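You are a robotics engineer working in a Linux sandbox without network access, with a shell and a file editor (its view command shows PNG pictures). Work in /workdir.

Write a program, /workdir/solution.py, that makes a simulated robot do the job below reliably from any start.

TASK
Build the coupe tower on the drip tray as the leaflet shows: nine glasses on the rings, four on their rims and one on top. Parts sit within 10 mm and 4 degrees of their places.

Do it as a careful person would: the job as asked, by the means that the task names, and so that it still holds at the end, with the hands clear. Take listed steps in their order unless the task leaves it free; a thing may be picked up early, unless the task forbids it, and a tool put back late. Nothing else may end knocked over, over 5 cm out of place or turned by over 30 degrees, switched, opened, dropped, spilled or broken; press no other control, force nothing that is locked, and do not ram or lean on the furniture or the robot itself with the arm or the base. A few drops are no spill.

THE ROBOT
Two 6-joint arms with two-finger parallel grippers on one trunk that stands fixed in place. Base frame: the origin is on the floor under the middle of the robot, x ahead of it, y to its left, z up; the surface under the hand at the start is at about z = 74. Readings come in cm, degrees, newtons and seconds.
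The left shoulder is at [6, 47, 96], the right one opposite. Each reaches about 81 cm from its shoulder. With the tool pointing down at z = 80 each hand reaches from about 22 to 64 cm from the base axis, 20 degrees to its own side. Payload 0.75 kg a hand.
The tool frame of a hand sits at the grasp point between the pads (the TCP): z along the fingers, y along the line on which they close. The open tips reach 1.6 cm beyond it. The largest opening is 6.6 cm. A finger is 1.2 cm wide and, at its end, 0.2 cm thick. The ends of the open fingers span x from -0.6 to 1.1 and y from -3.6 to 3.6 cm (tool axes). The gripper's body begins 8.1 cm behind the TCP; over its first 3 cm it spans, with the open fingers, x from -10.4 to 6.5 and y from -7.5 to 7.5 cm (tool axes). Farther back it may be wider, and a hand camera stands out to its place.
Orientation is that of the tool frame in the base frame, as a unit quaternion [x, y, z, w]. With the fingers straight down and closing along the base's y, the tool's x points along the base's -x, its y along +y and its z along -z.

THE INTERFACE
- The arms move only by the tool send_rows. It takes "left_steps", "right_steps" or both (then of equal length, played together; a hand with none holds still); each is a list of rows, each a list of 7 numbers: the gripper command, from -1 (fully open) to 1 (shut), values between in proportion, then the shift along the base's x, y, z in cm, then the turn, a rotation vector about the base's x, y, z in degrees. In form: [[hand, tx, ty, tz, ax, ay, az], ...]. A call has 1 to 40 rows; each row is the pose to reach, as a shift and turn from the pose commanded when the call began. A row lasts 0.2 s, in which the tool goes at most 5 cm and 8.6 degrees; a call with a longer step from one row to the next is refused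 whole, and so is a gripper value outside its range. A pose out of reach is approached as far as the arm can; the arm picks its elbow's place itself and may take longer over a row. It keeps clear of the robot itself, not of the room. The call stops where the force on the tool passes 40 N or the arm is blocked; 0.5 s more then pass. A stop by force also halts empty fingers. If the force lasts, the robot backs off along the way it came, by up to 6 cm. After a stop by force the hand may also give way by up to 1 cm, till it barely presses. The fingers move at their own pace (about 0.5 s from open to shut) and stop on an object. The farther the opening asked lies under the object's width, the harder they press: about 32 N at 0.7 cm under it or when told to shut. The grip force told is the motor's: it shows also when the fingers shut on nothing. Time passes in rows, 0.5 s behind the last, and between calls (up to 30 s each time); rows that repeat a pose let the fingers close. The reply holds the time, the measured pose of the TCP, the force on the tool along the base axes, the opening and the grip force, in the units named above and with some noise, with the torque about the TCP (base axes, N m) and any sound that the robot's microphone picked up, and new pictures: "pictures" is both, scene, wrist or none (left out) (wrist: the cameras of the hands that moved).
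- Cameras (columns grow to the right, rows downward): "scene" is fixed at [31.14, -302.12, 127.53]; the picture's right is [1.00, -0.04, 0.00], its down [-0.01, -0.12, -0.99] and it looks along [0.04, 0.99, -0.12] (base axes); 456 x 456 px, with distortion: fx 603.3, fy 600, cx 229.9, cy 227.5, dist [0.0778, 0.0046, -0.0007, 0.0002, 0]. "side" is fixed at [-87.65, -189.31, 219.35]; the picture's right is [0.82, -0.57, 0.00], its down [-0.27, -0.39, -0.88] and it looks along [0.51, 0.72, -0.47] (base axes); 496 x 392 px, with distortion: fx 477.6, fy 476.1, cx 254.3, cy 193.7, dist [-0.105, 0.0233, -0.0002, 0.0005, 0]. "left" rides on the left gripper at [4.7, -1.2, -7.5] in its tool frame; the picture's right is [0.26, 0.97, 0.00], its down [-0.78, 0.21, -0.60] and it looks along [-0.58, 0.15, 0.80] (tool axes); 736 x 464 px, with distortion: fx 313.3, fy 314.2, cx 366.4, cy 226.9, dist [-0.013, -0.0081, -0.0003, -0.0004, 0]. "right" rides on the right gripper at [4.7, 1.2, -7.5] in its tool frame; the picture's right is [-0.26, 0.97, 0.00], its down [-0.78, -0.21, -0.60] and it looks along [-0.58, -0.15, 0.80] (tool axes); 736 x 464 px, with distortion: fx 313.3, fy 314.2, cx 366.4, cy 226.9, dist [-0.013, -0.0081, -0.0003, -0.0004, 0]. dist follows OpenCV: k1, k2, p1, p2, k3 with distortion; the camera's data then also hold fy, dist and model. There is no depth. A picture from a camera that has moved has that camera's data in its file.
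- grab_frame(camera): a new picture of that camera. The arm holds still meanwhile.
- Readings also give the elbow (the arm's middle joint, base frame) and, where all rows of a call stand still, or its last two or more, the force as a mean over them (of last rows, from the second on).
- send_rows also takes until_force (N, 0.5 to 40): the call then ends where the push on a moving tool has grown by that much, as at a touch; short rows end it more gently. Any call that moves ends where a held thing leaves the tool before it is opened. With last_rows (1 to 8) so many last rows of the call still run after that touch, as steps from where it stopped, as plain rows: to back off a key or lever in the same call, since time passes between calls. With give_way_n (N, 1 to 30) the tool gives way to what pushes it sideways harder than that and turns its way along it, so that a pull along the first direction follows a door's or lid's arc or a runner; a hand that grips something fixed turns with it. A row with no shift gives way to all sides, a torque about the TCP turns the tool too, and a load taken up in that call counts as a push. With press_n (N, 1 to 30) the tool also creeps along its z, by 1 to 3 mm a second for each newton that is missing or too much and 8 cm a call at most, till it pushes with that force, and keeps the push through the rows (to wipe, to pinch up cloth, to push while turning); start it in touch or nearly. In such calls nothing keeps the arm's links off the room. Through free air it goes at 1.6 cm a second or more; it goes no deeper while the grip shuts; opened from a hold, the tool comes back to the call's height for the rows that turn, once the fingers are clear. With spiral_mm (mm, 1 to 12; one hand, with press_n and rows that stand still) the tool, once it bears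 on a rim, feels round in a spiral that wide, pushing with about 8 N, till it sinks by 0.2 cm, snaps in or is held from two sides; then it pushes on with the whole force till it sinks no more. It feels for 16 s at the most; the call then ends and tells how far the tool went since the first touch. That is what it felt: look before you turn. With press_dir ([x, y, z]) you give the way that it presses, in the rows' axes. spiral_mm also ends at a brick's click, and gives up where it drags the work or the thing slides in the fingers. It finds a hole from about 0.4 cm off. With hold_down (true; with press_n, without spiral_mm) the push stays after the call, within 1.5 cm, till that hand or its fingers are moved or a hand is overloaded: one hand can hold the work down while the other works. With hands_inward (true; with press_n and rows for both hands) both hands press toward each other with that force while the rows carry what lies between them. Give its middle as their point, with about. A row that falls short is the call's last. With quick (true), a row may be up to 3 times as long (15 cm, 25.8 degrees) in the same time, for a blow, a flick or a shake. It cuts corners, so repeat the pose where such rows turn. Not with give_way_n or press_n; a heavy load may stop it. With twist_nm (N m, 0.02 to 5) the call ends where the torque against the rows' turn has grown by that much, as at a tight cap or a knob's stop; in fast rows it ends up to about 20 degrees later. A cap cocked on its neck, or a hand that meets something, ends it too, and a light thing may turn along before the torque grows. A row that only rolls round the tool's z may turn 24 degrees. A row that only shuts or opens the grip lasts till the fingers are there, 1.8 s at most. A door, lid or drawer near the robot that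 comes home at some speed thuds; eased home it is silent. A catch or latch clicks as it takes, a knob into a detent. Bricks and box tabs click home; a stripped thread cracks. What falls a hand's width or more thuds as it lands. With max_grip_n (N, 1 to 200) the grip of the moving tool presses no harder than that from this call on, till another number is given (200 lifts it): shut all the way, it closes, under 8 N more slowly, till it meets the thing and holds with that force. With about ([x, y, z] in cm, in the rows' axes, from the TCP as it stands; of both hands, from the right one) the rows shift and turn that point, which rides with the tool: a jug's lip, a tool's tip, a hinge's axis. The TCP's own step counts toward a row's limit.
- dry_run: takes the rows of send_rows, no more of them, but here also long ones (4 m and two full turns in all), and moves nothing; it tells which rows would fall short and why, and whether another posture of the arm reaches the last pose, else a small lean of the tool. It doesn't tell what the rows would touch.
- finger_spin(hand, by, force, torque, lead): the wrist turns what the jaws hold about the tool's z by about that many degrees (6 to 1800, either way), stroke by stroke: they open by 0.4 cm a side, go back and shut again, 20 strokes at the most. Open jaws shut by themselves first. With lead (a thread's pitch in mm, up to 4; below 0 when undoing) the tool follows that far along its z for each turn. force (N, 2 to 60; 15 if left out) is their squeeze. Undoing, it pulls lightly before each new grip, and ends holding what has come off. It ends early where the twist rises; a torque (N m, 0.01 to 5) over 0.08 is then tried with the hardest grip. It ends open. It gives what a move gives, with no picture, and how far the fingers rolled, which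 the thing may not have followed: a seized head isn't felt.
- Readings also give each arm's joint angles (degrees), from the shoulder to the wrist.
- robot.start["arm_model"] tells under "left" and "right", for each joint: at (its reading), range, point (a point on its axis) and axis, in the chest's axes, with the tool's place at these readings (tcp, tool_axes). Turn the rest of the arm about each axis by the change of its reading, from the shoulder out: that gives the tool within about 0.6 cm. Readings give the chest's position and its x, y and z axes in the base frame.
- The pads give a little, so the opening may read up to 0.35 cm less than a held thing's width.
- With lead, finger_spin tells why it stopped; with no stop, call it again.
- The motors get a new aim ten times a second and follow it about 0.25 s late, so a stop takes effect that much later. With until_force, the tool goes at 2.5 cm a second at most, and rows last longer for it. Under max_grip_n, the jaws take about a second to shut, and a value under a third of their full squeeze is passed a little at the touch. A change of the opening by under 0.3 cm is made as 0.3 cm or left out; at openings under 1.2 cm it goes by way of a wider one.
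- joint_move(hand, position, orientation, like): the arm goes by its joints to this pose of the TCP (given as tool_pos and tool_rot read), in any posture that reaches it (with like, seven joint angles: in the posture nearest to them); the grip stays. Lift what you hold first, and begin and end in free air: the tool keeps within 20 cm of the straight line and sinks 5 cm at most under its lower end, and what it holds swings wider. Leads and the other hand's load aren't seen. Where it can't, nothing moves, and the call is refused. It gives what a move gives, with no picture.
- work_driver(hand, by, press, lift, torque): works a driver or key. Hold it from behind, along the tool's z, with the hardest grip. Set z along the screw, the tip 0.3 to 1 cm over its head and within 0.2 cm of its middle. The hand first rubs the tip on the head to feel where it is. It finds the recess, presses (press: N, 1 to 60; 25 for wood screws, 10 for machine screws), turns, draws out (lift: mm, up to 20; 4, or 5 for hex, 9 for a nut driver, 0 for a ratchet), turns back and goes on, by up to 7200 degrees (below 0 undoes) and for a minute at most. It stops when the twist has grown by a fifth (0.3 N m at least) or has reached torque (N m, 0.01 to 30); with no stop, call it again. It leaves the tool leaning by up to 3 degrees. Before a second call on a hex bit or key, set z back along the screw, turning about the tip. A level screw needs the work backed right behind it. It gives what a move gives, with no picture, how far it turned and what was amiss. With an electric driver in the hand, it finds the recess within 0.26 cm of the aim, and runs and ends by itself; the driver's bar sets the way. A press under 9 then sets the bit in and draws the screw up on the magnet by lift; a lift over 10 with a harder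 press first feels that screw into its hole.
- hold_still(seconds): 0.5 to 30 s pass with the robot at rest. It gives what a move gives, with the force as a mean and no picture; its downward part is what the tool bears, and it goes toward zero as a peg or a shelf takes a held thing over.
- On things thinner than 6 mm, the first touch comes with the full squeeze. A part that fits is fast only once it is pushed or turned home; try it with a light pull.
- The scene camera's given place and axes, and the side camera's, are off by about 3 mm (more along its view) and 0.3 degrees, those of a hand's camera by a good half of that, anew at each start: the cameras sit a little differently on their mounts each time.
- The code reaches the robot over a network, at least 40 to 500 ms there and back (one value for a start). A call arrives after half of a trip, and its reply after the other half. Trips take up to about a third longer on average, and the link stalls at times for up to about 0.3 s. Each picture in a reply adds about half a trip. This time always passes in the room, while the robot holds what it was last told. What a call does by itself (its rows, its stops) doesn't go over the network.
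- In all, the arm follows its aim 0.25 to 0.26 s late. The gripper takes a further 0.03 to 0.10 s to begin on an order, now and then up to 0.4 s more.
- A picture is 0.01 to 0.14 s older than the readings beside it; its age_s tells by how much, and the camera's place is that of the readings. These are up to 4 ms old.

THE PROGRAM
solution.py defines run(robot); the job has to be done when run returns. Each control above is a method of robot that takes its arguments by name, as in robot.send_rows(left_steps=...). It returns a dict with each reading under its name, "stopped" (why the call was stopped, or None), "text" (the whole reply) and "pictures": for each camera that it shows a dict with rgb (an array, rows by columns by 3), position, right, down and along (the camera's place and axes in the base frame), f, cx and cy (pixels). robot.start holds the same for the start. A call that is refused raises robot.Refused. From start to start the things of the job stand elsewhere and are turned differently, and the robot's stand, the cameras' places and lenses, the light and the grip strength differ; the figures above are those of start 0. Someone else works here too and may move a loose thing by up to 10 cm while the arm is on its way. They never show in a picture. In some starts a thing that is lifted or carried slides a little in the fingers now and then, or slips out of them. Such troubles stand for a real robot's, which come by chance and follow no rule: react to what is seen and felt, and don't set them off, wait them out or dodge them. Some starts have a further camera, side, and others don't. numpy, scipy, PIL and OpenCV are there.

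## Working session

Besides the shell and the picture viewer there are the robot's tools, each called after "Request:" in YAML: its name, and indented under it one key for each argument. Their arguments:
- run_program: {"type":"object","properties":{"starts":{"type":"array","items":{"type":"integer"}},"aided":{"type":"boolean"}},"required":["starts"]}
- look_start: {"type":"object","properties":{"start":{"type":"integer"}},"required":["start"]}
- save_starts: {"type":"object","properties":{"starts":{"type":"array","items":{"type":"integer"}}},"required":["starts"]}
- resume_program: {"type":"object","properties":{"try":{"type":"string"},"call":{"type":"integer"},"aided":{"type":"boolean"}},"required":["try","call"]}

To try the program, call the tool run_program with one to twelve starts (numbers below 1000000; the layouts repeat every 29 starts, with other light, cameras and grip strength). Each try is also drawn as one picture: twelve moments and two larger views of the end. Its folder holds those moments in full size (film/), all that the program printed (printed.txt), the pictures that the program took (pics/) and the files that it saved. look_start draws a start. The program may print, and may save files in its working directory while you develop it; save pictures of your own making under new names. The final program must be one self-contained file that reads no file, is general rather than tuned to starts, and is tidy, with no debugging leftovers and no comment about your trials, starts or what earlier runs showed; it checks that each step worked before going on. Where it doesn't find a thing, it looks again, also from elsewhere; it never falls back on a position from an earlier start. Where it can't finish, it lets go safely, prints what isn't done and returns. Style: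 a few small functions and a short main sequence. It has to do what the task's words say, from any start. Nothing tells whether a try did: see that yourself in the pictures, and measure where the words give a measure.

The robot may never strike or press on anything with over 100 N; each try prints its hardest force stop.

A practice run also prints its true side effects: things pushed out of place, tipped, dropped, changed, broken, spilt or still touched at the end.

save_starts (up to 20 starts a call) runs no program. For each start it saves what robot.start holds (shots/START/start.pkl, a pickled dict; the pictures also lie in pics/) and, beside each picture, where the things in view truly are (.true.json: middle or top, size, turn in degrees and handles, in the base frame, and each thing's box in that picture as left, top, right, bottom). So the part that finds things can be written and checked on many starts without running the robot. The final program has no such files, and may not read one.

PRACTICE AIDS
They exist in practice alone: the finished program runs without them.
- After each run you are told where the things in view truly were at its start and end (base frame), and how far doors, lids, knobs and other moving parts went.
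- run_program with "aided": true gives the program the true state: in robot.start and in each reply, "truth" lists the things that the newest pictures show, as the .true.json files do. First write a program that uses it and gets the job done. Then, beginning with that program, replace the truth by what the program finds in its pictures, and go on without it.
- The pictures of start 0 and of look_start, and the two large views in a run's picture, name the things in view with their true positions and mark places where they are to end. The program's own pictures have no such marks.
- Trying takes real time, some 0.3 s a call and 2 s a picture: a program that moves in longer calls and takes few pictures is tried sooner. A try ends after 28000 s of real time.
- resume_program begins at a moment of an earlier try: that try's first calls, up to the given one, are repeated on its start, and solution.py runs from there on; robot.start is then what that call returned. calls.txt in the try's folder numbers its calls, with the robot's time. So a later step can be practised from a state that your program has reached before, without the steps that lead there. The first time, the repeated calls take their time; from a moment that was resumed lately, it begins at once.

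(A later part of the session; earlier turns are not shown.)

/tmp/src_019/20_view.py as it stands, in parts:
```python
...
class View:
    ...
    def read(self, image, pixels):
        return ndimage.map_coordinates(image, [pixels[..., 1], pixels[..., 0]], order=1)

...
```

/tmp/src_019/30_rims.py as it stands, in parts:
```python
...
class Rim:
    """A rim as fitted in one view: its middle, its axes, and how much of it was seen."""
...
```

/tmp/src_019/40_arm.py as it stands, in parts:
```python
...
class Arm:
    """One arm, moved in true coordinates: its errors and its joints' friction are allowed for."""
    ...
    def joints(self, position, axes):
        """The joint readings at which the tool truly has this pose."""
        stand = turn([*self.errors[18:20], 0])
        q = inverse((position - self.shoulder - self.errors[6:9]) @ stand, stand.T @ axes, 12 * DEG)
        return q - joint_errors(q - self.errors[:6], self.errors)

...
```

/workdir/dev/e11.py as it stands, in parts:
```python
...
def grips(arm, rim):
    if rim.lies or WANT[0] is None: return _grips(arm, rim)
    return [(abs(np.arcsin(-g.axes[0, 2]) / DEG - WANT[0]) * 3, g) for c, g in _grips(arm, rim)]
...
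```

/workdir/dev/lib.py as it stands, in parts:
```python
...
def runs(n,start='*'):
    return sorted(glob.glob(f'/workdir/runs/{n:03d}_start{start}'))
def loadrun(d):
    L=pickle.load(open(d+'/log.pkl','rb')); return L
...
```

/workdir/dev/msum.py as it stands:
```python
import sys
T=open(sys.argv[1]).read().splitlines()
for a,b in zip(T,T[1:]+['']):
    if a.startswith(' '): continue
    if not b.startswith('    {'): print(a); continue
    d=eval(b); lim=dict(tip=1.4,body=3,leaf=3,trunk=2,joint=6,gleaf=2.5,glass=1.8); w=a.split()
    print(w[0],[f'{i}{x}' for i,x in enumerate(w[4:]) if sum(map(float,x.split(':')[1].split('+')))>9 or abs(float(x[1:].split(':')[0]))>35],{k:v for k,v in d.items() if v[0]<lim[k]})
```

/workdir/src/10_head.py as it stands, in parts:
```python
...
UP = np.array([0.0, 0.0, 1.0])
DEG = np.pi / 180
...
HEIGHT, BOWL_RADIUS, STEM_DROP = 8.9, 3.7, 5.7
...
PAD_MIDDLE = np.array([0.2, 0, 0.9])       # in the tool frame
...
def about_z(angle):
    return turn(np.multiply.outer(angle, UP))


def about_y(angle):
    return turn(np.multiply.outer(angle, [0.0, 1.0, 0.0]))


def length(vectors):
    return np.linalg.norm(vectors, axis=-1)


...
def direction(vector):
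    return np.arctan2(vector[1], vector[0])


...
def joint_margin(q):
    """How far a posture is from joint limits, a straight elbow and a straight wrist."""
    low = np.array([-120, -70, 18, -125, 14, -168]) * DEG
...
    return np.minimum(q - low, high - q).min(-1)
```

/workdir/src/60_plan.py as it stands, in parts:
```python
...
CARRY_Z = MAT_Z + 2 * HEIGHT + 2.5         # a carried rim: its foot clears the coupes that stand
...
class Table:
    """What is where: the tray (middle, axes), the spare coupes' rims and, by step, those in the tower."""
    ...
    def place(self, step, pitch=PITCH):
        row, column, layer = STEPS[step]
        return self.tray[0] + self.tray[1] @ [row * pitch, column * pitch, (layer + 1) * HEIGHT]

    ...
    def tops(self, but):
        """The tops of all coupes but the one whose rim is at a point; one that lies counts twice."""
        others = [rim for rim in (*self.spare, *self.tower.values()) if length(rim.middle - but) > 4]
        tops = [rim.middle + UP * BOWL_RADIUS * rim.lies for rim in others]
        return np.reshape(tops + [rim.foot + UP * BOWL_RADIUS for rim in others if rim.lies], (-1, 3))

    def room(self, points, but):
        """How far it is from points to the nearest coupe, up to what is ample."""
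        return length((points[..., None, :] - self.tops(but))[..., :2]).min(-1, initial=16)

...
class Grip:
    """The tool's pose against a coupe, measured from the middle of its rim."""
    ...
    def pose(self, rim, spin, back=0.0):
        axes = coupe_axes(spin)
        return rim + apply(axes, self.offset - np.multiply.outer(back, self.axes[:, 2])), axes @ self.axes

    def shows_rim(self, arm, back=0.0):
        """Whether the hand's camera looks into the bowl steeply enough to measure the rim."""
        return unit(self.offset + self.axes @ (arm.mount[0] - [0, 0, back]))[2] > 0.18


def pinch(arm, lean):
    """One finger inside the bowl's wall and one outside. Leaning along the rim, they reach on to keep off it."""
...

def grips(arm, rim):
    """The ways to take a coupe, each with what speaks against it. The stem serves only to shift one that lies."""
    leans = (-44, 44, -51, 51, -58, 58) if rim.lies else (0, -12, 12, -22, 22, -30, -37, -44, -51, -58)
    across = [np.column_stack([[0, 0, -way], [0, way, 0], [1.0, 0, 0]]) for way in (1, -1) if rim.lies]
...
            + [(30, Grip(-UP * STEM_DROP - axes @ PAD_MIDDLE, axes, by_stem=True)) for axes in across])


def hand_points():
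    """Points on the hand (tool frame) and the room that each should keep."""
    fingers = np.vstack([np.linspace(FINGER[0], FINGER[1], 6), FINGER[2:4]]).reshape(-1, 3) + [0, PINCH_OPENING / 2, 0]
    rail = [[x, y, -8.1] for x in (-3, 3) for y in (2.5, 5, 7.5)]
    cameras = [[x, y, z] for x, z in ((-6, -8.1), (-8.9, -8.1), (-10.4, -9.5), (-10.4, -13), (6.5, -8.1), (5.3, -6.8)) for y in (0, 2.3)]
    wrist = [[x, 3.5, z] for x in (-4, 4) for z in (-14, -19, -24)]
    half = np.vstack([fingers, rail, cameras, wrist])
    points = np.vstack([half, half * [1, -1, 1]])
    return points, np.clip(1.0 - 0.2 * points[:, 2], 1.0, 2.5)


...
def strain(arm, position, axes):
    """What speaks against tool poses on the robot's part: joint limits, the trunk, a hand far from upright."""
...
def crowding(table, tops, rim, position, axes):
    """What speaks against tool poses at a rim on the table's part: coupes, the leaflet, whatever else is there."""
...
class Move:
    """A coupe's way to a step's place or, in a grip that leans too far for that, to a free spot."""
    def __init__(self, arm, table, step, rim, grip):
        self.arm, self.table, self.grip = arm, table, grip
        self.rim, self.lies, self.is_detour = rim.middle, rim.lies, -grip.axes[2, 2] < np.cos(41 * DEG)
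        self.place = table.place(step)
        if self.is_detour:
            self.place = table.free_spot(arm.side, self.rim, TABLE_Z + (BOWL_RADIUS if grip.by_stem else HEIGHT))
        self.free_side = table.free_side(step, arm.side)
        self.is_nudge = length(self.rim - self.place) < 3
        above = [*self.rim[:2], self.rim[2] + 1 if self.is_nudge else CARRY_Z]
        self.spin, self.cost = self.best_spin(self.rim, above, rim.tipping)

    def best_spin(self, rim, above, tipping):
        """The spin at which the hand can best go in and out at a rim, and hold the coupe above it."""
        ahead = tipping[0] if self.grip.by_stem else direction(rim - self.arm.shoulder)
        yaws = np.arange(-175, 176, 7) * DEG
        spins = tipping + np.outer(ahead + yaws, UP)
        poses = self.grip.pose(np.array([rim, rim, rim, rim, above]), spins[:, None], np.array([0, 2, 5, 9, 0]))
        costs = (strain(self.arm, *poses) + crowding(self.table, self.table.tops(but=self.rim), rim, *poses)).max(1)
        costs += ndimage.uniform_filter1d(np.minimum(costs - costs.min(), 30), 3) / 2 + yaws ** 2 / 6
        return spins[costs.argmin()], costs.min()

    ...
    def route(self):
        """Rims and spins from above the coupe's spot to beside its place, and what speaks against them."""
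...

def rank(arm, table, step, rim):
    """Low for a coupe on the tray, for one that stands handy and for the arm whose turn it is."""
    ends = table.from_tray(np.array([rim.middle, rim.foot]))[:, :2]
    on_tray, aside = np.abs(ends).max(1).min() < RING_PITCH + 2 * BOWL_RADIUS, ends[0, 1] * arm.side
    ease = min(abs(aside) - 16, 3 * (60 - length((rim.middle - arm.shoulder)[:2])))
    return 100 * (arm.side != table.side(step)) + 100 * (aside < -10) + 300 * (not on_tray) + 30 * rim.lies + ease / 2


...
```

```bash
cd /workdir/dev; cat > t31.py <<'E'
from lib import *
def restore(run,start):
    L=loadrun(runs(run,start)[0]); st=dict(L[-1]['start']); arms=[]
    for n in('left','right'):
        l=[l for l in L if l['kind']=='look' and l['arm']==n][-1]; a=Arm.__new__(Arm); a.name=n; a.side=1 if n=='left' else -1; a.errors=l['errors']; a.mount=l['mount']; a.shoulder=l['shoulder']; arms.append(a)
    t=Table(); t.tray=[l for l in L if l['kind']=='tray'][0]['tray']
    t.tower={k:Rim(v['middle'],v['axes'],1,1) for k,v in [l for l in L if l['kind']=='inspect'][-1]['tower'].items()}
    t.spare=[Rim(v['middle'],v['axes'],1,1) for v in [l for l in L if l['kind']=='survey'][-1]['spare']]
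    t.spare=[r for r in t.spare if r.middle[0]>60]
    return arms,t
if __name__=='__main__':
    arms,t=restore(int(sys.argv[1]),sys.argv[2]); a=arms[0]; print(t.tray[0],direction(t.tray[1][:,0])/DEG,a.errors[:6]/DEG,a.errors[6:9],[r.middle for r in t.spare])
    for c,g in grips(a,t.spare[0]):
        m=Move(a,t,13,t.spare[0],g); poses=g.pose(np.array([m.rim]*4+[[*m.rim[:2],CARRY_Z]]),m.spin[None],np.array([0,2,5,9,0]))
        print(round(c,1),round(m.cost),round(m.route()[2]),(m.spin/DEG).round(),strain(a,*poses).round(),crowding(t,t.tops(m.rim),m.rim,*poses).round(),(a.joints(*poses)[[0,4]]/DEG).round().tolist())
E
python3 t31.py 20 6
```

```text
[48.72  8.01 74.45] 0.9526141869349439 [ 0.97  0.08 -0.2  -0.39 -0.93  0.98] [-0.92  0.31 -0.22] [array([76.56, 40.21, 82.96])]
0.0 1037 1017 [  0.   0. 170.] [1032. 1032. 1032. 1032. 1032.] [3. 2. 1. 0. 0.] [[-0.0, 79.0, 12.0, -13.0, 93.0, -170.0], [-0.0, 70.0, 12.0, -14.0, 102.0, -172.0]]
0.4 1036 1016 [   0.    0. -166.] [1032. 1032. 1032. 1032. 1032.] [2. 1. 0. 0. 0.] [[0.0, 79.0, 12.0, -15.0, 99.0, 167.0], [0.0, 70.0, 12.0, -16.0, 107.0, 165.0]]
0.4 1035 1024 [  0.   0. 128.] [1032. 1032. 1032. 1032. 1032.] [2. 1. 0. 0. 0.] [[0.0, 79.0, 12.0, -17.0, 93.0, -129.0], [0.0, 70.0, 12.0, -18.0, 102.0, -132.0]]
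1.2 1034 1017 [   0.    0. -138.] [1033. 1033. 1033. 1033. 1033.] [1. 0. 0. 0. 0.] [[2.0, 80.0, 12.0, -23.0, 99.0, 142.0], [2.0, 71.0, 12.0, -24.0, 107.0, 138.0]]
1.2 1034 1037 [  0.   0. 121.] [1033. 1033. 1033. 1033. 1033.] [0. 0. 0. 0. 0.] [[2.0, 80.0, 12.0, -25.0, 90.0, -121.0], [2.0, 71.0, 12.0, -25.0, 98.0, -124.0]]
2.2 1034 1017 [   0.    0. -131.] [1033. 1033. 1033. 1033. 1033.] [0. 0. 0. 0. 0.] [[3.0, 81.0, 12.0, -29.0, 102.0, 136.0], [3.0, 72.0, 12.0, -30.0, 110.0, 131.0]]
3.4 1034 10 [  0.   0. -33.] [   4.    2.    2.    2. 1017.] [30. 27. 14.  6. 15.] [[-7.0, 71.0, 33.0, -13.0, 40.0, 38.0], [-7.0, 67.0, 18.0, -9.0, 59.0, 33.0]]
19.8 27 1015 [  0.   0. -40.] [4. 3. 3. 3. 3.] [22. 15.  9.  1. 14.] [[-4.0, 69.0, 39.0, -34.0, 36.0, 63.0], [-3.0, 62.0, 30.0, -25.0, 51.0, 51.0]]
21.5 18 2031 [  0.   0. -47.] [6. 4. 4. 4. 4.] [11.  6.  2.  0. 10.] [[-0.0, 71.0, 39.0, -53.0, 41.0, 85.0], [-0.0, 63.0, 32.0, -42.0, 51.0, 69.0]]
23.4 20 2106 [  0.   0. -40.] [6. 5. 5. 5. 5.] [13.  8.  3.  0. 13.] [[-1.0, 70.0, 45.0, -70.0, 33.0, 95.0], [-1.0, 60.0, 42.0, -52.0, 40.0, 74.0]]
```

```bash
cd /workdir/dev; python3 - <<'E'
from t31 import *
arms,t=restore(20,'6'); a=arms[0]
for c,g in grips(a,t.spare[0])[7:9]:
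    m=Move(a,t,13,t.spare[0],g); r,s,c=m.route(); q=a.joints(*g.pose(r,s)); print(m.place,c)
    for x in np.c_[r,s[:,2]/DEG,q/DEG][::2]: print('  ',x.round())
E
```

```text
[38.24 36.84 82.9 ] 1014.5954542433739
   [ 77.  40.  95. -40.  -3.  62.  30. -25.  51.  51.]
   [ 71.  41.  95. -40.  -3.  47.  58. -32.  39.  60.]
   [ 65.  41.  95. -40.  -3.  36.  77. -39.  33.  69.]
   [ 59.  42.  95. -40.  -2.  26.  93. -46.  29.  77.]
   [ 54.  42.  95. -40.  -1.  17. 106. -52.  27.  85.]
   [ 49.  42.  95. -35.  -5.   8. 117. -50.  20.  78.]
   [ 45.  42.  95. -24. -13.   2. 124.  -5.  11.  20.]
   [ 41.  41.  95. -13. -24.  -3. 128.  52.  19. -52.]
   [ 37.  40.  95.  -2. -36.  -5. 130.  60.  35. -75.]
   [ 36.  39.  93.   4. -42.   0. 131.  65.  40. -90.]
   [  37.   38.   88.    4.  -42.   10.  131.   78.   37. -107.]
[38.24 36.84 82.9 ] 2030.7566221695693
   [ 77.  40.  95. -47.  -0.  63.  32. -42.  51.  69.]
   [ 71.  41.  95. -47.   0.  48.  59. -51.  43.  82.]
   [ 65.  41.  95. -47.   1.  37.  78. -59.  39.  93.]
   [ 59.  42.  95. -47.   2.  28.  94. -66.  37. 103.]
   [ 54.  42.  95. -47.   4.  19. 107. -71.  37. 110.]
   [ 49.  42.  95. -41.   1.  10. 119. -78.  29. 112.]
   [ 46.  42.  95. -28.  -8.   3. 127. -91.  12. 111.]
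   [ 42.  41.  95. -15. -20.  -2. 132.  95.  10. -91.]
   [ 39.  40.  95.  -2. -34.  -3. 133.  80.  30. -94.]
   [  35.   40.   95.   11.  -45.   -1.  131.   71.   48. -102.]
   [  36.   39.   90.   11.  -45.    9.  132.   81.   45. -117.]
   [  37.   38.   86.   11.  -45.   20.  131.   92.   45. -131.]
```

```bash
cd /workdir; python3 - <<'E'
P='src/60_plan.py'; s=open(P).read()
a=s.index('    def best_spin'); b=s.index('def rank(')
s=s[:a]+'''    def spins_at(self, rim, above, tipping):
        """All spins of the coupe at a spot, and what speaks against going in, out and above it with each."""
        ahead = tipping[0] if self.grip.by_stem else direction(rim - self.arm.shoulder)
        yaws = np.arange(-175, 176, 7) * DEG
        spins = tipping + np.outer(ahead + yaws, UP)
        poses = self.grip.pose(np.array([rim, rim, rim, rim, above]), spins[:, None], np.array([0, 2, 5, 9, 0]))
        costs = (strain(self.arm, *poses) + crowding(self.table, self.table.tops(but=self.rim), rim, *poses)).max(1)
        return spins, costs + ndimage.uniform_filter1d(np.minimum(costs - costs.min(), 30), 3) / 2 + yaws ** 2 / 6

    def end_tipping(self):
        """Upright, unless it is held by the stem: then it stays on its side and comes to face outward."""
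        heading, tilt, _ = self.spin
        to_outward = (110 * DEG * self.arm.side - heading + np.pi) % (2 * np.pi) - np.pi
        return np.array([heading + np.clip(to_outward, -2, 2), tilt, 0] if self.grip.by_stem else [heading, 0, 0])

    def gate(self, z):
        """A point in front of the leaflet, on the way from the coupe to the shoulder."""
        toward = (self.arm.shoulder - self.rim) * [1, 1, 0]
        return np.array([*self.rim[:2], z]) + toward * max(self.rim[0] - self.table.tray[0][0] - 2, 0) / -toward[0]

    def way(self):
        """Points from above the coupe's spot to beside its place, each with the share of the turning done."""
        gate, entry, tops = self.gate(0), self.place + 4 * self.free_side, self.table.tops(but=self.rim)
        passed = length((np.linspace(gate, entry, 30)[:, None] - tops)[..., :2]).min(0) < 2 * BOWL_RADIUS + 2
        z = max(CARRY_Z + HEIGHT * self.lies, self.place[2] + 3, *(tops[passed, 2] + HEIGHT + 2.5))
        corners = np.array([[*self.rim[:2], CARRY_Z, 0], [*gate[:2], z, 0], [*entry[:2], z, 1],
                            [*(self.place + 1.2 * self.free_side + 3 * UP), 1]])
        counts = 2 + (length(np.diff(corners, axis=0) * [1, 1, 1, 25]) / 3).astype(int)
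        way = np.vstack([corners[0], *(np.linspace(*leg)[1:] for leg in zip(corners, corners[1:], counts))])
        return way[:, :3], way[:, 3:]

    def route(self):
        """The rims and the best spins along the way, and what speaks against them."""
        if self.is_nudge:
            return self.place[None] + UP, self.spin[None], 1000 * self.is_detour
        rims, shares = self.way()
        ends, costs = self.spins_at(self.place, rims[shares.argmax()], self.end_tipping())
        spins = self.spin + shares * (ends[:, None] - self.spin)
        q = self.arm.joints(*self.grip.pose(rims, spins))
        margin, jump = joint_margin(q).min(1) / DEG, np.abs(np.diff(q, axis=1)).max((1, 2)) / DEG
        no_room = self.is_detour and self.table.room(self.place, self.rim) < 8.5 + 4.5 * self.grip.by_stem
        costs += np.maximum(12 - margin, 0) ** 2 / 20 + 1000 * ((margin < -3) | (jump > 50) | no_room)
        return rims, spins[costs.argmin()], costs.min()


'''+s[b:]
def sub(a,b):
    global s
    assert s.count(a)==1,a; s=s.replace(a,b)
sub('''        self.spin, self.cost = self.best_spin(self.rim, above, rim.tipping)
''','''        spins, costs = self.spins_at(self.rim, above, rim.tipping)
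        self.spin, self.cost = spins[costs.argmin()], costs.min()
''')
a=s.index('def grips('); b=s.index('def hand_points')
s=s[:a]+'''def stem_grip(lean, roll):
    """The fingers across the stem of a coupe that lies, leaning along it."""
    axes = about_y(np.pi / 2 + lean) @ about_z(roll)
    return Grip(-UP * STEM_DROP - axes @ PAD_MIDDLE, axes, by_stem=True)


def grips(arm, rim):
    """The ways to take a coupe, each with what speaks against it. The stem serves only to shift one that lies."""
    leans = (-44, 44, -51, 51, -58, 58) if rim.lies else (0, -12, 12, -22, 22, -30, -37, -44, -51, -58)
    stems = product((0, -22, 22), (0, 180)) if rim.lies else ()
    return ([((lean / 20) ** 2 + 15 * (abs(lean) > 40), pinch(arm, lean * DEG)) for lean in leans]
            + [(30 + abs(lean) / 3, stem_grip(lean * DEG, roll * DEG)) for lean, roll in stems])


'''+s[b:]
open(P,'w').write(s)
E
cd dev; python3 t31.py 20 6 | cut -c1-40;  python3 t31.py 20 22 | cut -c1-40; python3 - <<'E'
from t31 import *
arms,t=restore(20,'22')
for c,g in grips(arms[0],t.spare[0]): print(round(c),g.by_stem,[g.shows_rim(arms[0],b) for b in (9,4,2.2,0)])
E
seq 0 28 | xargs -P 2 -n 1 python3 mock.py > /tmp/mock_all.txt 2>&1; python3 msum.py /tmp/mock_all.txt | grep -v "\[\] {}"; (python3 mock2.py 1 100 > /tmp/m1.txt 2>&1 &  python3 mock2.py 2 100 > /tmp/m2.txt 2>&1; wait); cut -c1-200 /tmp/m1.txt /tmp/m2.txt
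```

```text
[48.72  8.01 74.45] 0.9526141869349439 [
0.0 1037 1017 [  0.   0. 170.] [1032. 10
0.4 1036 1016 [   0.    0. -166.] [1032.
0.4 1035 1023 [  0.   0. 128.] [1032. 10
1.2 1034 1017 [   0.    0. -138.] [1033.
1.2 1034 1037 [  0.   0. 121.] [1033. 10
2.2 1034 1017 [   0.    0. -131.] [1033.
3.4 1034 10 [  0.   0. -33.] [   4.    2
19.8 27 3 [  0.   0. -40.] [4. 3. 3. 3. 
21.5 18 5 [  0.   0. -47.] [6. 4. 4. 4. 
23.4 20 7 [  0.   0. -40.] [6. 5. 5. 5. 
[53.81  0.51 74.45] 0.39207485111323026 
19.8 1079 1049 [28. 85. 24.] [1041. 1037
19.8 1149 1108 [  28.   85. -102.] [1062
21.5 1076 1035 [28. 85. 24.] [1037. 1034
21.5 1091 1076 [  28.   85. -116.] [1038
23.4 1076 1024 [28. 85. 24.] [1035. 1033
23.4 1076 1064 [  28.   85. -116.] [1037
30.0 1052 1016 [28. 85. 14.] [1033. 1029
30.0 1043 1016 [28. 85.  7.] [  11.    5
37.3 10 11 [28. 85.  7.] [2. 3. 3. 2. 2.
37.3 11 1061 [28. 85. 14.] [1. 1. 1. 1. 
37.3 1060 1017 [28. 85. 28.] [1033. 1033
37.3 1057 1017 [28. 85. 21.] [1033. 1033
20 False [np.True_, np.True_, np.True_, np.True_]
20 False [np.True_, np.True_, np.True_, np.True_]
22 False [np.True_, np.True_, np.True_, np.False_]
22 False [np.True_, np.True_, np.True_, np.True_]
23 False [np.True_, np.False_, np.False_, np.False_]
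23 False [np.True_, np.True_, np.True_, np.True_]
30 True [np.False_, np.False_, np.False_, np.False_]
30 True [np.False_, np.False_, np.False_, np.False_]
37 True [np.False_, np.False_, np.False_, np.False_]
37 True [np.False_, np.False_, np.False_, np.False_]
37 True [np.False_, np.False_, np.False_, np.False_]
37 True [np.True_, np.True_, np.True_, np.True_]
0 ['3r-30:12+2', '11l-37:18+2'] {'body': (2.9, 'pick_up', 3), 'gleaf': (2.3, 'carry', 3)}
2 ['5r-37:8+2'] {}
5 ['7l12:9+1'] {}
6 ['2r-37:10+2', '13l-37:35+5'] {'leaf': (2.4, 'pick_up', 13), 'joint': (3.9, 'carry', 13)}
11 ['11l-37:18+2'] {}
12 ['4l12:10+1'] {}
16 [] {'tip': (1.3, 'pick_up', 5)}
22 ['0l-37:9+6'] {'joint': (4.8, 'carry', 0), 'gleaf': (0.0, 'carry', 0)}
25 [] {'joint': (5.2, 'sim', 0)}
28 ['6r-37:6+2'] {}
11 [61.5 41.9] rel [18.  39.9] h 114 l lean 58 cost 20+6 {'floor': (0.7, 'pick_up')}
12 [ 37.7 -24.7] rel [ -5.8 -26.7] h 33 r lean -58 cost 2+10 {'joint': (2.2, 'carry')}
28 [26.7 -6.5] rel [-16.8  -8.5] h 90 l lean 44 cost 44+3 {'hand': (1.3, 'pick_up'), 'trunk': (0.2, 'pick_up')}
11 [71.4 27.3] rel [27.9 25.3] h 50 STEM l 28+0 l lean 44 cost 2+3 {'joint': (1.3, 'pick_up')}
28 [63.9 38.8] rel [20.4 36.8] h 255 l lean -44 cost 21+3 
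0 [69.8 34.1] rel [21.3 27.1] h 207 l lean -44 cost 14+3 
26 [64.7 41.6] rel [21.2 39.6] h 113 l lean 58 cost 27+6 {'floor': (0.8, 'pick_up')}
no plan 0 stems 50 of 100
10 [45.5 12.7] rel [ 7.  15.7] h 217 l lean -68 cost 2+2980 {'floor': (-8.0, 'lower'), 'joint': (-5.6, 'let_go')}
13 [63.2 24.1] rel [19.7 22.1] h 318 STEM l 12+1 l lean 44 cost 3+3 {'leaf': (0.9, 'pick_up')}
18 [62.3 30.7] rel [23.8 33.7] h 55 l lean 58 cost 17+12 
5 [57.9 32.1] rel [19.4 30.1] h 39 l lean 51 cost 10+5 
2 [22.   8.3] rel [-16.5  11.3] h 217 STEM l 15+0 l lean 44 cost 2+3 {'hand': (1.3, 'pick_up')}
19 [67.3 28.8] rel [18.8 21.8] h 269 STEM l 2+0 l lean 44 cost 4+3 {'gleaf': (0.5, 'carry')}
no plan 0 stems 70 of 100
```

```bash
cd /workdir; wc -l src/*.py
```

```text
  102 src/10_head.py
  162 src/20_view.py
  102 src/30_rims.py
  164 src/40_arm.py
   59 src/50_survey.py
  244 src/60_plan.py
  200 src/70_build.py
 1033 total
```

```bash
cd /workdir; cat src/10_head.py src/20_view.py src/30_rims.py
```

```text
"""Builds the coupe tower on the drip tray in the leaflet's order.

Each arm first calibrates itself on the tray's rings. The coupes are found by their gold rims,
pinched by the wall of the bowl, measured in the hand, set down and looked at again.
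Lengths are in cm and angles in radians unless a name or comment says otherwise.
"""
from contextlib import suppress
from itertools import product

import cv2
import numpy as np
from scipy import ndimage
from scipy.optimize import least_squares
from scipy.spatial.transform import Rotation

UP = np.array([0.0, 0.0, 1.0])
DEG = np.pi / 180

# The tray and the coupes.
TABLE_Z = 74.0
MAT_Z = TABLE_Z + 0.45
TRAY_HALF, TRAY_EDGE = 12.5, 1.6
RING_PITCH, RING_RADIUS = 7.7, 3.1
HEIGHT, BOWL_RADIUS, STEM_DROP = 8.9, 3.7, 5.7
BAND_RADIUS, BAND_DROP = 3.58, 0.16        # middle line of the gold band
BAND_CUT = np.array([[3.46, -0.12], [3.5, -0.035], [3.58, 0], [3.66, -0.035], [3.7, -0.12], [3.63, -0.36], [3.5, -0.2]])
WALL_RADIUS, WALL_SLOPE = 3.38, 14 * DEG    # the bowl's wall as it lies between the pads

# The arms.
UPPER_ARM, FOREARM, HAND = 30.594, 30.0, 20.0
FULL_OPENING = 6.6
PAD_MIDDLE = np.array([0.2, 0, 0.9])       # in the tool frame
TRUNK_CORNER = np.array([17.2, np.inf, 86.0])   # the robot keeps its hands from getting behind and below this


class Trouble(Exception):
    """A step did not work."""


# ---------------------------------------------------------------- geometry

def turn(vector):
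    vector = np.array(vector, float)
    return Rotation.from_rotvec(vector.reshape(-1, 3)).as_matrix().reshape(*vector.shape, 3)


def turn_between(new, old):
    return Rotation.from_matrix(new @ np.swapaxes(old, -1, -2)).as_rotvec()


def about_z(angle):
    return turn(np.multiply.outer(angle, UP))


def about_y(angle):
    return turn(np.multiply.outer(angle, [0.0, 1.0, 0.0]))


def length(vectors):
    return np.linalg.norm(vectors, axis=-1)


def unit(vectors):
    return vectors / (length(vectors)[..., None] + 1e-12)


def direction(vector):
    return np.arctan2(vector[1], vector[0])


def apply(matrices, vectors):
    return np.einsum('...ij,...j->...i', matrices, vectors)


def forward(q):
    """Tool position (from the shoulder) and axes for joint angles q[..., 6]."""
    heading = about_z(q[..., 0])
    upper, fore = heading @ about_y(q[..., 1]), heading @ about_y(q[..., 1] + q[..., 2])
    axes = fore @ about_z(q[..., 3]) @ about_y(q[..., 4]) @ about_z(q[..., 5])
    return upper[..., 2] * UPPER_ARM + fore[..., 2] * FOREARM + axes[..., 2] * HAND, axes


def inverse(position, axes, least_elbow=0.0):
    """Joint angles, elbow up and wrist bent down; out of reach, the arm stretches toward the pose."""
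    wrist = position - axes[..., 2] * HAND
    heading = np.arctan2(wrist[..., 1], wrist[..., 0])
    cosine = (length(wrist) ** 2 - UPPER_ARM ** 2 - FOREARM ** 2) / (2 * UPPER_ARM * FOREARM)
    elbow = np.arccos(np.clip(cosine, -1, np.cos(least_elbow)))
    pitch = (np.arctan2(length(wrist[..., :2]), wrist[..., 2])
             - np.arctan2(FOREARM * np.sin(elbow), UPPER_ARM + FOREARM * np.cos(elbow)))
    rest = np.swapaxes(about_z(heading) @ about_y(pitch + elbow), -1, -2) @ axes
    return np.stack([heading, pitch, elbow, np.arctan2(rest[..., 1, 2], rest[..., 0, 2]),
                     np.arccos(np.clip(rest[..., 2, 2], -1, 1)),
                     np.arctan2(rest[..., 2, 1], -rest[..., 2, 0])], -1)


def joint_margin(q):
    """How far a posture is from joint limits, a straight elbow and a straight wrist."""
    low = np.array([-120, -70, 18, -125, 14, -168]) * DEG
    high = np.array([120, 78, 150, 125, 120, 168]) * DEG
    return np.minimum(q - low, high - q).min(-1)


# ---------------------------------------------------------------- pictures

# One finger as cuts across it (tool frame, pad at y = 0): z, least and greatest x, thickness.
FINGER_CUTS = [(1.8, -0.4, 0.72, 0.3), (-3.0, -1.6, 1.85, 2.0), (-3.6, -1.8, 2.2, 3.0),
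               (-4.6, -1.9, 2.4, 3.2), (-6.6, -1.7, 1.8, 3.2)]
FINGER = np.array([[[x, y, z] for x in (low, high) for y in (0, thick)] for z, low, high, thick in FINGER_CUTS])


def colours(rgb):
    """How golden each pixel is, how rosy, and how much it is a thin streak of the picture's brightest light."""
    red, green, blue = np.moveaxis(rgb, -1, 0) / np.percentile(rgb[..., 1], 99.95) + 0.04
    yellow, pink = np.log(green / blue), np.log(red * blue / green ** 2)
    bright = np.clip((green - 0.74) / 0.25, 0, 1)
    return (np.tanh((yellow - np.median(yellow[:200])) / 0.35), np.clip((pink - np.median(pink[:200])) / 0.12, 0, 1),
            cv2.morphologyEx(bright, cv2.MORPH_TOPHAT, np.ones((9, 9))))


class View:
    """A hand camera's picture, with the calibrated pose from which it was taken."""

    def __init__(self, picture, q, camera, tool, opening):
        self.q, self.tool = q, tool
        self.position, self.axes = camera
        self.focal = np.array([picture['f'], picture.get('fy', picture['f'])])
        self.middle = np.array([picture['cx'], picture['cy']])
        self.lens = picture.get('dist', np.zeros(5))
        rgb = cv2.GaussianBlur(np.asarray(picture['rgb'], np.float32), (0, 0), 0.7)
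        self.grey = rgb.mean(2)
        self.gold, self.rosy, self.glint = colours(rgb)
        self.free = np.zeros(self.grey.shape, np.float32)
        self.free[2:-2, 2:-2] = 1
        for side in (1, -1):
            cuts = self.pixels(tool[0] + ((FINGER + [0, opening / 2, 0]) * [1, side, 1]) @ tool[1].T)
            for pair in zip(cuts, cuts[1:]):
                cv2.fillConvexPoly(self.free, cv2.convexHull(np.vstack(pair).astype(np.int32)), 0)

    def pixels(self, points):
        local = (points - self.position) @ self.axes
        x, y = np.moveaxis(local[..., :2] / np.maximum(local[..., 2:], 0.05), -1, 0)
        k1, k2, p1, p2, k3 = self.lens
        r2 = np.minimum(x * x + y * y, 2.5)
        gain = 1 + r2 * (k1 + r2 * (k2 + r2 * k3))
        flat = np.stack([x * gain + 2 * p1 * x * y + p2 * r2 + 2 * p2 * np.minimum(x * x, r2),
                         y * gain + 2 * p2 * x * y + p1 * r2 + 2 * p1 * np.minimum(y * y, r2)], -1)
        return np.clip(flat, -30, 30) * self.focal + self.middle

    def normals(self, points, along):
        return unit(self.pixels(points + 0.01 * along) - self.pixels(points))[:, ::-1] * [1, -1]

    def read(self, image, pixels):
        return ndimage.map_coordinates(image, [pixels[..., 1], pixels[..., 0]], order=1)

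    def sees(self, pixels):
        return self.read(self.free, pixels) > 0.99

    def plan(self, image, corner, size, cell):
        """The picture laid out on a level plane (rows along x), and where that is in view."""
        grid = np.moveaxis(np.mgrid[:size[0], :size[1], :1][..., 0], 0, -1)
        pixels = self.pixels(corner + grid * cell)
        return self.read(image, pixels), self.sees(pixels)


def circle(count):
    angles = np.arange(count) * 2 * np.pi / count
    return np.stack([np.cos(angles), np.sin(angles), 0 * angles], -1)


def ridges(image, narrow, wide):
    return cv2.GaussianBlur(image, (0, 0), narrow) - cv2.GaussianBlur(image, (0, 0), wide)


def trace_line(view, image, points, along, half_width, reach):
    """Looks across a predicted curve for a bright line that is half_width pixels wide a side.

    Returns the line's pixels, the curve's normals, the line's contrast and which points are in view.
    """
    pixels, normals = view.pixels(points), view.normals(points, along)
    shifts = np.arange(-reach, reach + 0.01, 0.5)

    def at(across):
        return pixels[:, None] + normals[:, None] * (shifts + across[:, None])[..., None]

    inner, outer = np.maximum(half_width - 1.2, 0), half_width + 1.8
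    steps = np.array([view.read(image, at(s * inner)) - view.read(image, at(s * outer)) for s in (1, -1)])
    free = view.sees(at(outer)) & view.sees(at(-outer))
    score = np.where(free, steps.mean(0), 0)
    rows, best = np.arange(len(points)), np.clip(score.argmax(1), 1, len(shifts) - 2)
    before, peak, after = (score[rows, best + k] for k in (-1, 0, 1))
    found = shifts[best] + 0.25 * (after - before) / np.maximum(2 * peak - before - after, 1e-6)
    is_peak = (peak >= np.maximum(before, after)) & free[rows, best - 1] & free[rows, best + 1]
    contrast = np.where(is_peak, steps.min(0)[rows, best], 0)
    return pixels + normals * np.clip(found, -reach, reach)[:, None], normals, contrast, free[:, len(shifts) // 2]


def fit_curve(view, shape, pixels, normals, start, mean, spread, tolerance):
    """Robust fit of shape(parameters) to traced pixels under a Gaussian prior.

    Returns the parameters, each pixel's miss and the information that the pixels give.
    """
    def misses(x):
        return ((view.pixels(shape(x)) - pixels) * normals).sum(1)

    x = np.array(start, float)
    for _ in range(5):
        miss = misses(x)
        slopes = np.stack([(misses(x + 1e-4 * e) - miss) / 1e-4 for e in np.eye(len(x))], 1)
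        weights = 1 / (tolerance ** 2 + miss ** 2) ** 2 * tolerance ** 2
        information = slopes.T @ (slopes * weights[:, None])
        x -= np.linalg.solve(information + np.diag(spread ** -2.0),
                             slopes.T @ (weights * miss) + (x - mean) / spread ** 2)
    return x, misses(x), information


# ---------------------------------------------------------------- the tray

RING_MIDDLES = np.array([[i, j, 0.0] for i in (-1, 0, 1) for j in (-1, 0, 1)]) * RING_PITCH


def search_tray(view, around, span):
    """The likeliest place and turn of the nine rings within span of a point."""
    cell, half = 0.2, 60
    size = int(2 * span / cell) + 2 * half + 1
    corner = np.array([*(around[:2] - span - half * cell), MAT_Z])
    plan, seen = view.plan(view.grey, corner, (size, size), cell)
    lines = np.clip(ridges(np.log(plan + 15), 0.8, 2.5), -0.1, 0.1) * ndimage.binary_erosion(seen, iterations=4)
    lines = cv2.GaussianBlur(lines.astype(np.float32), (0, 0), 1.0)
    rings = (RING_MIDDLES[:, None] + RING_RADIUS * circle(100)).reshape(-1, 3)
    best = (-np.inf, None)
    for yaw in np.arange(-45, 45, 2.5) * DEG:
        for scale in (0.94, 0.97, 1.0, 1.03, 1.06):
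            cells = np.rint(rings @ about_z(yaw).T * scale / cell).astype(int) + half + 20
            pattern = np.zeros((2 * half + 41,) * 2, np.float32)
            pattern[cells[:, 0], cells[:, 1]] = 1
            score = cv2.filter2D(lines, -1, pattern / pattern.sum(), borderType=cv2.BORDER_CONSTANT)[half:-half, half:-half]
            if score.max() > best[0]:
                where = np.array([*np.unravel_index(score.argmax(), score.shape), -half]) + half
                best = (score.max(), (corner + where * cell, about_z(yaw), scale))
    return best[1]


def fit_tray(view, middle, axes, scale=1.0, reaches=(9, 6, 4, 2.5, 2)):
    """The tray's pose as this view has it: middle, axes, information and each ring's traced share."""
    count = 48
    outward = np.tile(circle(count), (9, 1))
    rings = np.repeat(RING_MIDDLES, count, 0) + RING_RADIUS * outward
    middle = view.position + (middle - view.position) / scale
    image, x = np.log(view.grey + 15), np.zeros(6)
    spread = np.array([2, 2, 2, 0.06, 0.06, 0.1])

    def placed(x, points):
        return middle + x[:3] + points @ (turn(x[3:]) @ axes).T

    for reach in reaches:
        pixels, normals, contrast, _ = trace_line(view, image, placed(x, rings), np.cross(UP, outward) @ axes.T,
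                                                  np.full(len(rings), 1.2), reach)
        good = contrast > 0.12
        x, miss, information = fit_curve(view, lambda x: placed(x, rings[good]), pixels[good], normals[good],
                                         x, 0, spread, max(0.4, reach / 4))
    good[good] = np.abs(miss) < 0.7
    return middle + x[:3], turn(x[3:]) @ axes, information, good.reshape(9, count).mean(1)


# ---------------------------------------------------------------- the coupes' rims

# How far a rim may be from where it is thought to be: shifts along its own axes, tilts about the first two.
STANDING = np.array([1, 1, 0.4, 0.5 * DEG, 0.5 * DEG])
LOOSE = np.array([1, 1, 1, 5 * DEG, 5 * DEG])
SLID = np.array([1.2, 0.4, 1.2, 5 * DEG, 14 * DEG])
HELD_FAST = np.array([0.15, 0.1, 0.15, 0.8 * DEG, 0.8 * DEG])

# The axes of a coupe that lies, and points of a coupe's outline from the middle of its rim.
ON_ITS_SIDE = about_y(85 * DEG)
BAND_POINTS = circle(20) * BAND_RADIUS - UP * BAND_DROP
IN_GLASS = np.array([[0, 2, -1.2], [0, -2, -1.2], [0, 0, -2.4], [0, 0, -4.5], [0, 0, -6.5], [0, 0, -8.6]])
BESIDE_GLASS = np.array([[0, y, z] for y in (2, -2) for z in (2, -5.5, -7)])


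class Rim:
    """A rim as fitted in one view: its middle, its axes, and how much of it was seen."""

    def __init__(self, middle, axes, in_view, traced):
        self.middle, self.axes, self.in_view, self.traced = middle, axes, in_view, traced
        self.found = in_view > 0.35 and traced > 0.5 * in_view
        self.foot = middle - HEIGHT * axes[:, 2]
        self.tilt = np.arccos(min(axes[2, 2], 1))
        self.lies = self.tilt > 45 * DEG
        self.tipping = np.array([direction(axes[:, 2]), self.tilt, 0]) * self.lies


def fit_rim(view, middle, axes=np.eye(3), spread=STANDING, start=np.zeros(5), reaches=(7, 4, 3, 2)):
    """Fits the gold band near a pose, looking first as many pixels aside as the first reach."""
    outward, x = circle(120), start
    cuts = outward[:, None] * BAND_CUT[:, :1] + UP * BAND_CUT[:, 1:]
    along, rows = np.cross(UP, outward) @ axes.T, np.arange(len(cuts))
    image = np.minimum(view.gold + view.glint, 1)
    slop = max(0.7, 0.055 * view.focal[0] / length(middle - view.position))

    def posed(x, points):
        return middle + (x[:3] + points @ turn([*x[3:], 0]).T) @ axes.T

    for reach in reaches:
        across = (view.pixels(posed(x, cuts)) * view.normals(posed(x, cuts[:, 2]), along)[:, None]).sum(2)
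        band = (cuts[rows, across.argmin(1)] + cuts[rows, across.argmax(1)]) / 2
        pixels, normals, contrast, free = trace_line(view, image, posed(x, band), along,
                                                     np.minimum(np.ptp(across, axis=1) / 2, 12), reach)
        good = contrast > 0.1
        x, miss, _ = fit_curve(view, lambda x: posed(x, band[good]), pixels[good], normals[good],
                               x, 0, 0.3 * spread, max(slop, reach / 3))
    return Rim(middle + axes @ x[:3], axes @ turn([*x[3:], 0]), free.mean(), (np.abs(miss) < 1.7 * slop).sum() / len(band))


def best_rim(view, middle, axes=np.eye(3), spread=STANDING):
    """Tries poses all over the spread and fits the rim from the likeliest of them."""
    band = circle(48) * BAND_RADIUS - UP * BAND_DROP
    image = np.clip(ridges(np.minimum(view.gold + view.glint, 1), 2.5, 12), -0.25, 0.25) * view.free
    chance, poses = np.random.default_rng(0), np.zeros((1, 5))
    for width in (0.6, 0.2, 0.07):
        poses = np.repeat(poses, 3000 // len(poses), 0)
        poses += chance.normal(size=poses.shape) * spread * width
        tilted = band @ np.swapaxes(turn(np.c_[poses[:, 3:], 0 * poses[:, 0]]), 1, 2)
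        scores = view.read(image, view.pixels(middle + (poses[:, None, :3] + tilted) @ axes.T)).mean(1)
        poses = poses[np.argsort(0.002 * ((poses / spread) ** 2).sum(1) - scores)[:30]]
    return max((fit_rim(view, middle, axes, spread, start) for start in (np.zeros(5), poses[0])), key=lambda rim: rim.traced)


def search_rims(view, z, span=30):
    """All upright rims at height z within span of the spot under the camera."""
    cell = 0.15
    size = int(2 * span / cell)
    corner = np.array([*(view.position[:2] - span), z - BAND_DROP])
    plan, seen = view.plan(view.gold, corner, (size, size), cell)
    seen = ndimage.binary_erosion(seen, iterations=2).astype(np.float32)
    lines = np.clip(ridges(plan.astype(np.float32), 0.8, 3.0), -0.12, 0.12) * seen
    pattern = np.zeros((61, 61), np.float32)
    pattern[tuple(np.rint(circle(300)[:, :2] * BAND_RADIUS / cell + 30).astype(int).T)] = 1
    total, share = (cv2.filter2D(image, -1, pattern / pattern.sum(), borderType=cv2.BORDER_CONSTANT) for image in (lines, seen))
    score = cv2.GaussianBlur(total / np.maximum(share, 0.5), (0, 0), 1.0)
    peaks = np.argwhere((score == ndimage.maximum_filter(score, 21)) & (score > 0.025))
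    rims = [fit_rim(view, np.array([*(corner[:2] + peak * cell), z]), spread=STANDING * [1, 1, 2, 1, 1], reaches=(5, 3, 2))
            for peak in peaks]
    return [rim for rim in rims if rim.traced > max(0.42, 0.6 * rim.in_view) and abs(rim.middle[2] - z) < 0.9]


def search_lying(views, around):
    """The rims of coupes that lie on their side, found in all views together by their gold band and rosy glass."""
    cell, size, headings = 0.3, (220, 380), about_z(np.arange(0, 360, 4) * DEG)
    corner = np.array([around[0] - 30, around[1] - 57, TABLE_Z + BOWL_RADIUS])

    def match(images, points):
        """The images' mean at these points of a coupe, for each of its headings and places."""
        total = 0
        for point in points @ ON_ITS_SIDE.T:
            plans, seen = zip(*(view.plan(image, corner + UP * point[2], size, cell) for view, image in zip(views, images)))
            level = np.float32(np.sum(np.multiply(plans, seen), 0) / np.maximum(np.sum(seen, 0), 2))
            shifts = np.rint(headings @ point / cell).astype(int)[:, :2]
            total += np.array([np.roll(level, -shift, (0, 1)) for shift in shifts])
        return np.maximum(total, 0) / len(points)

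    gold, rosy = [np.clip(4 * ridges(view.gold, 2.5, 10), -1, 1) for view in views], [view.rosy for view in views]
    scores = match(gold, BAND_POINTS) * np.maximum(match(rosy, IN_GLASS) - match(rosy, BESIDE_GLASS), 0) ** 2
    best = scores.max(0)
    return [Rim(corner + [i * cell, j * cell, 0], headings[scores[:, i, j].argmax()] @ ON_ITS_SIDE, 1, best[i, j])
            for i, j in np.argwhere((best == ndimage.maximum_filter(best, 31)) & (best > 0.14))]
```

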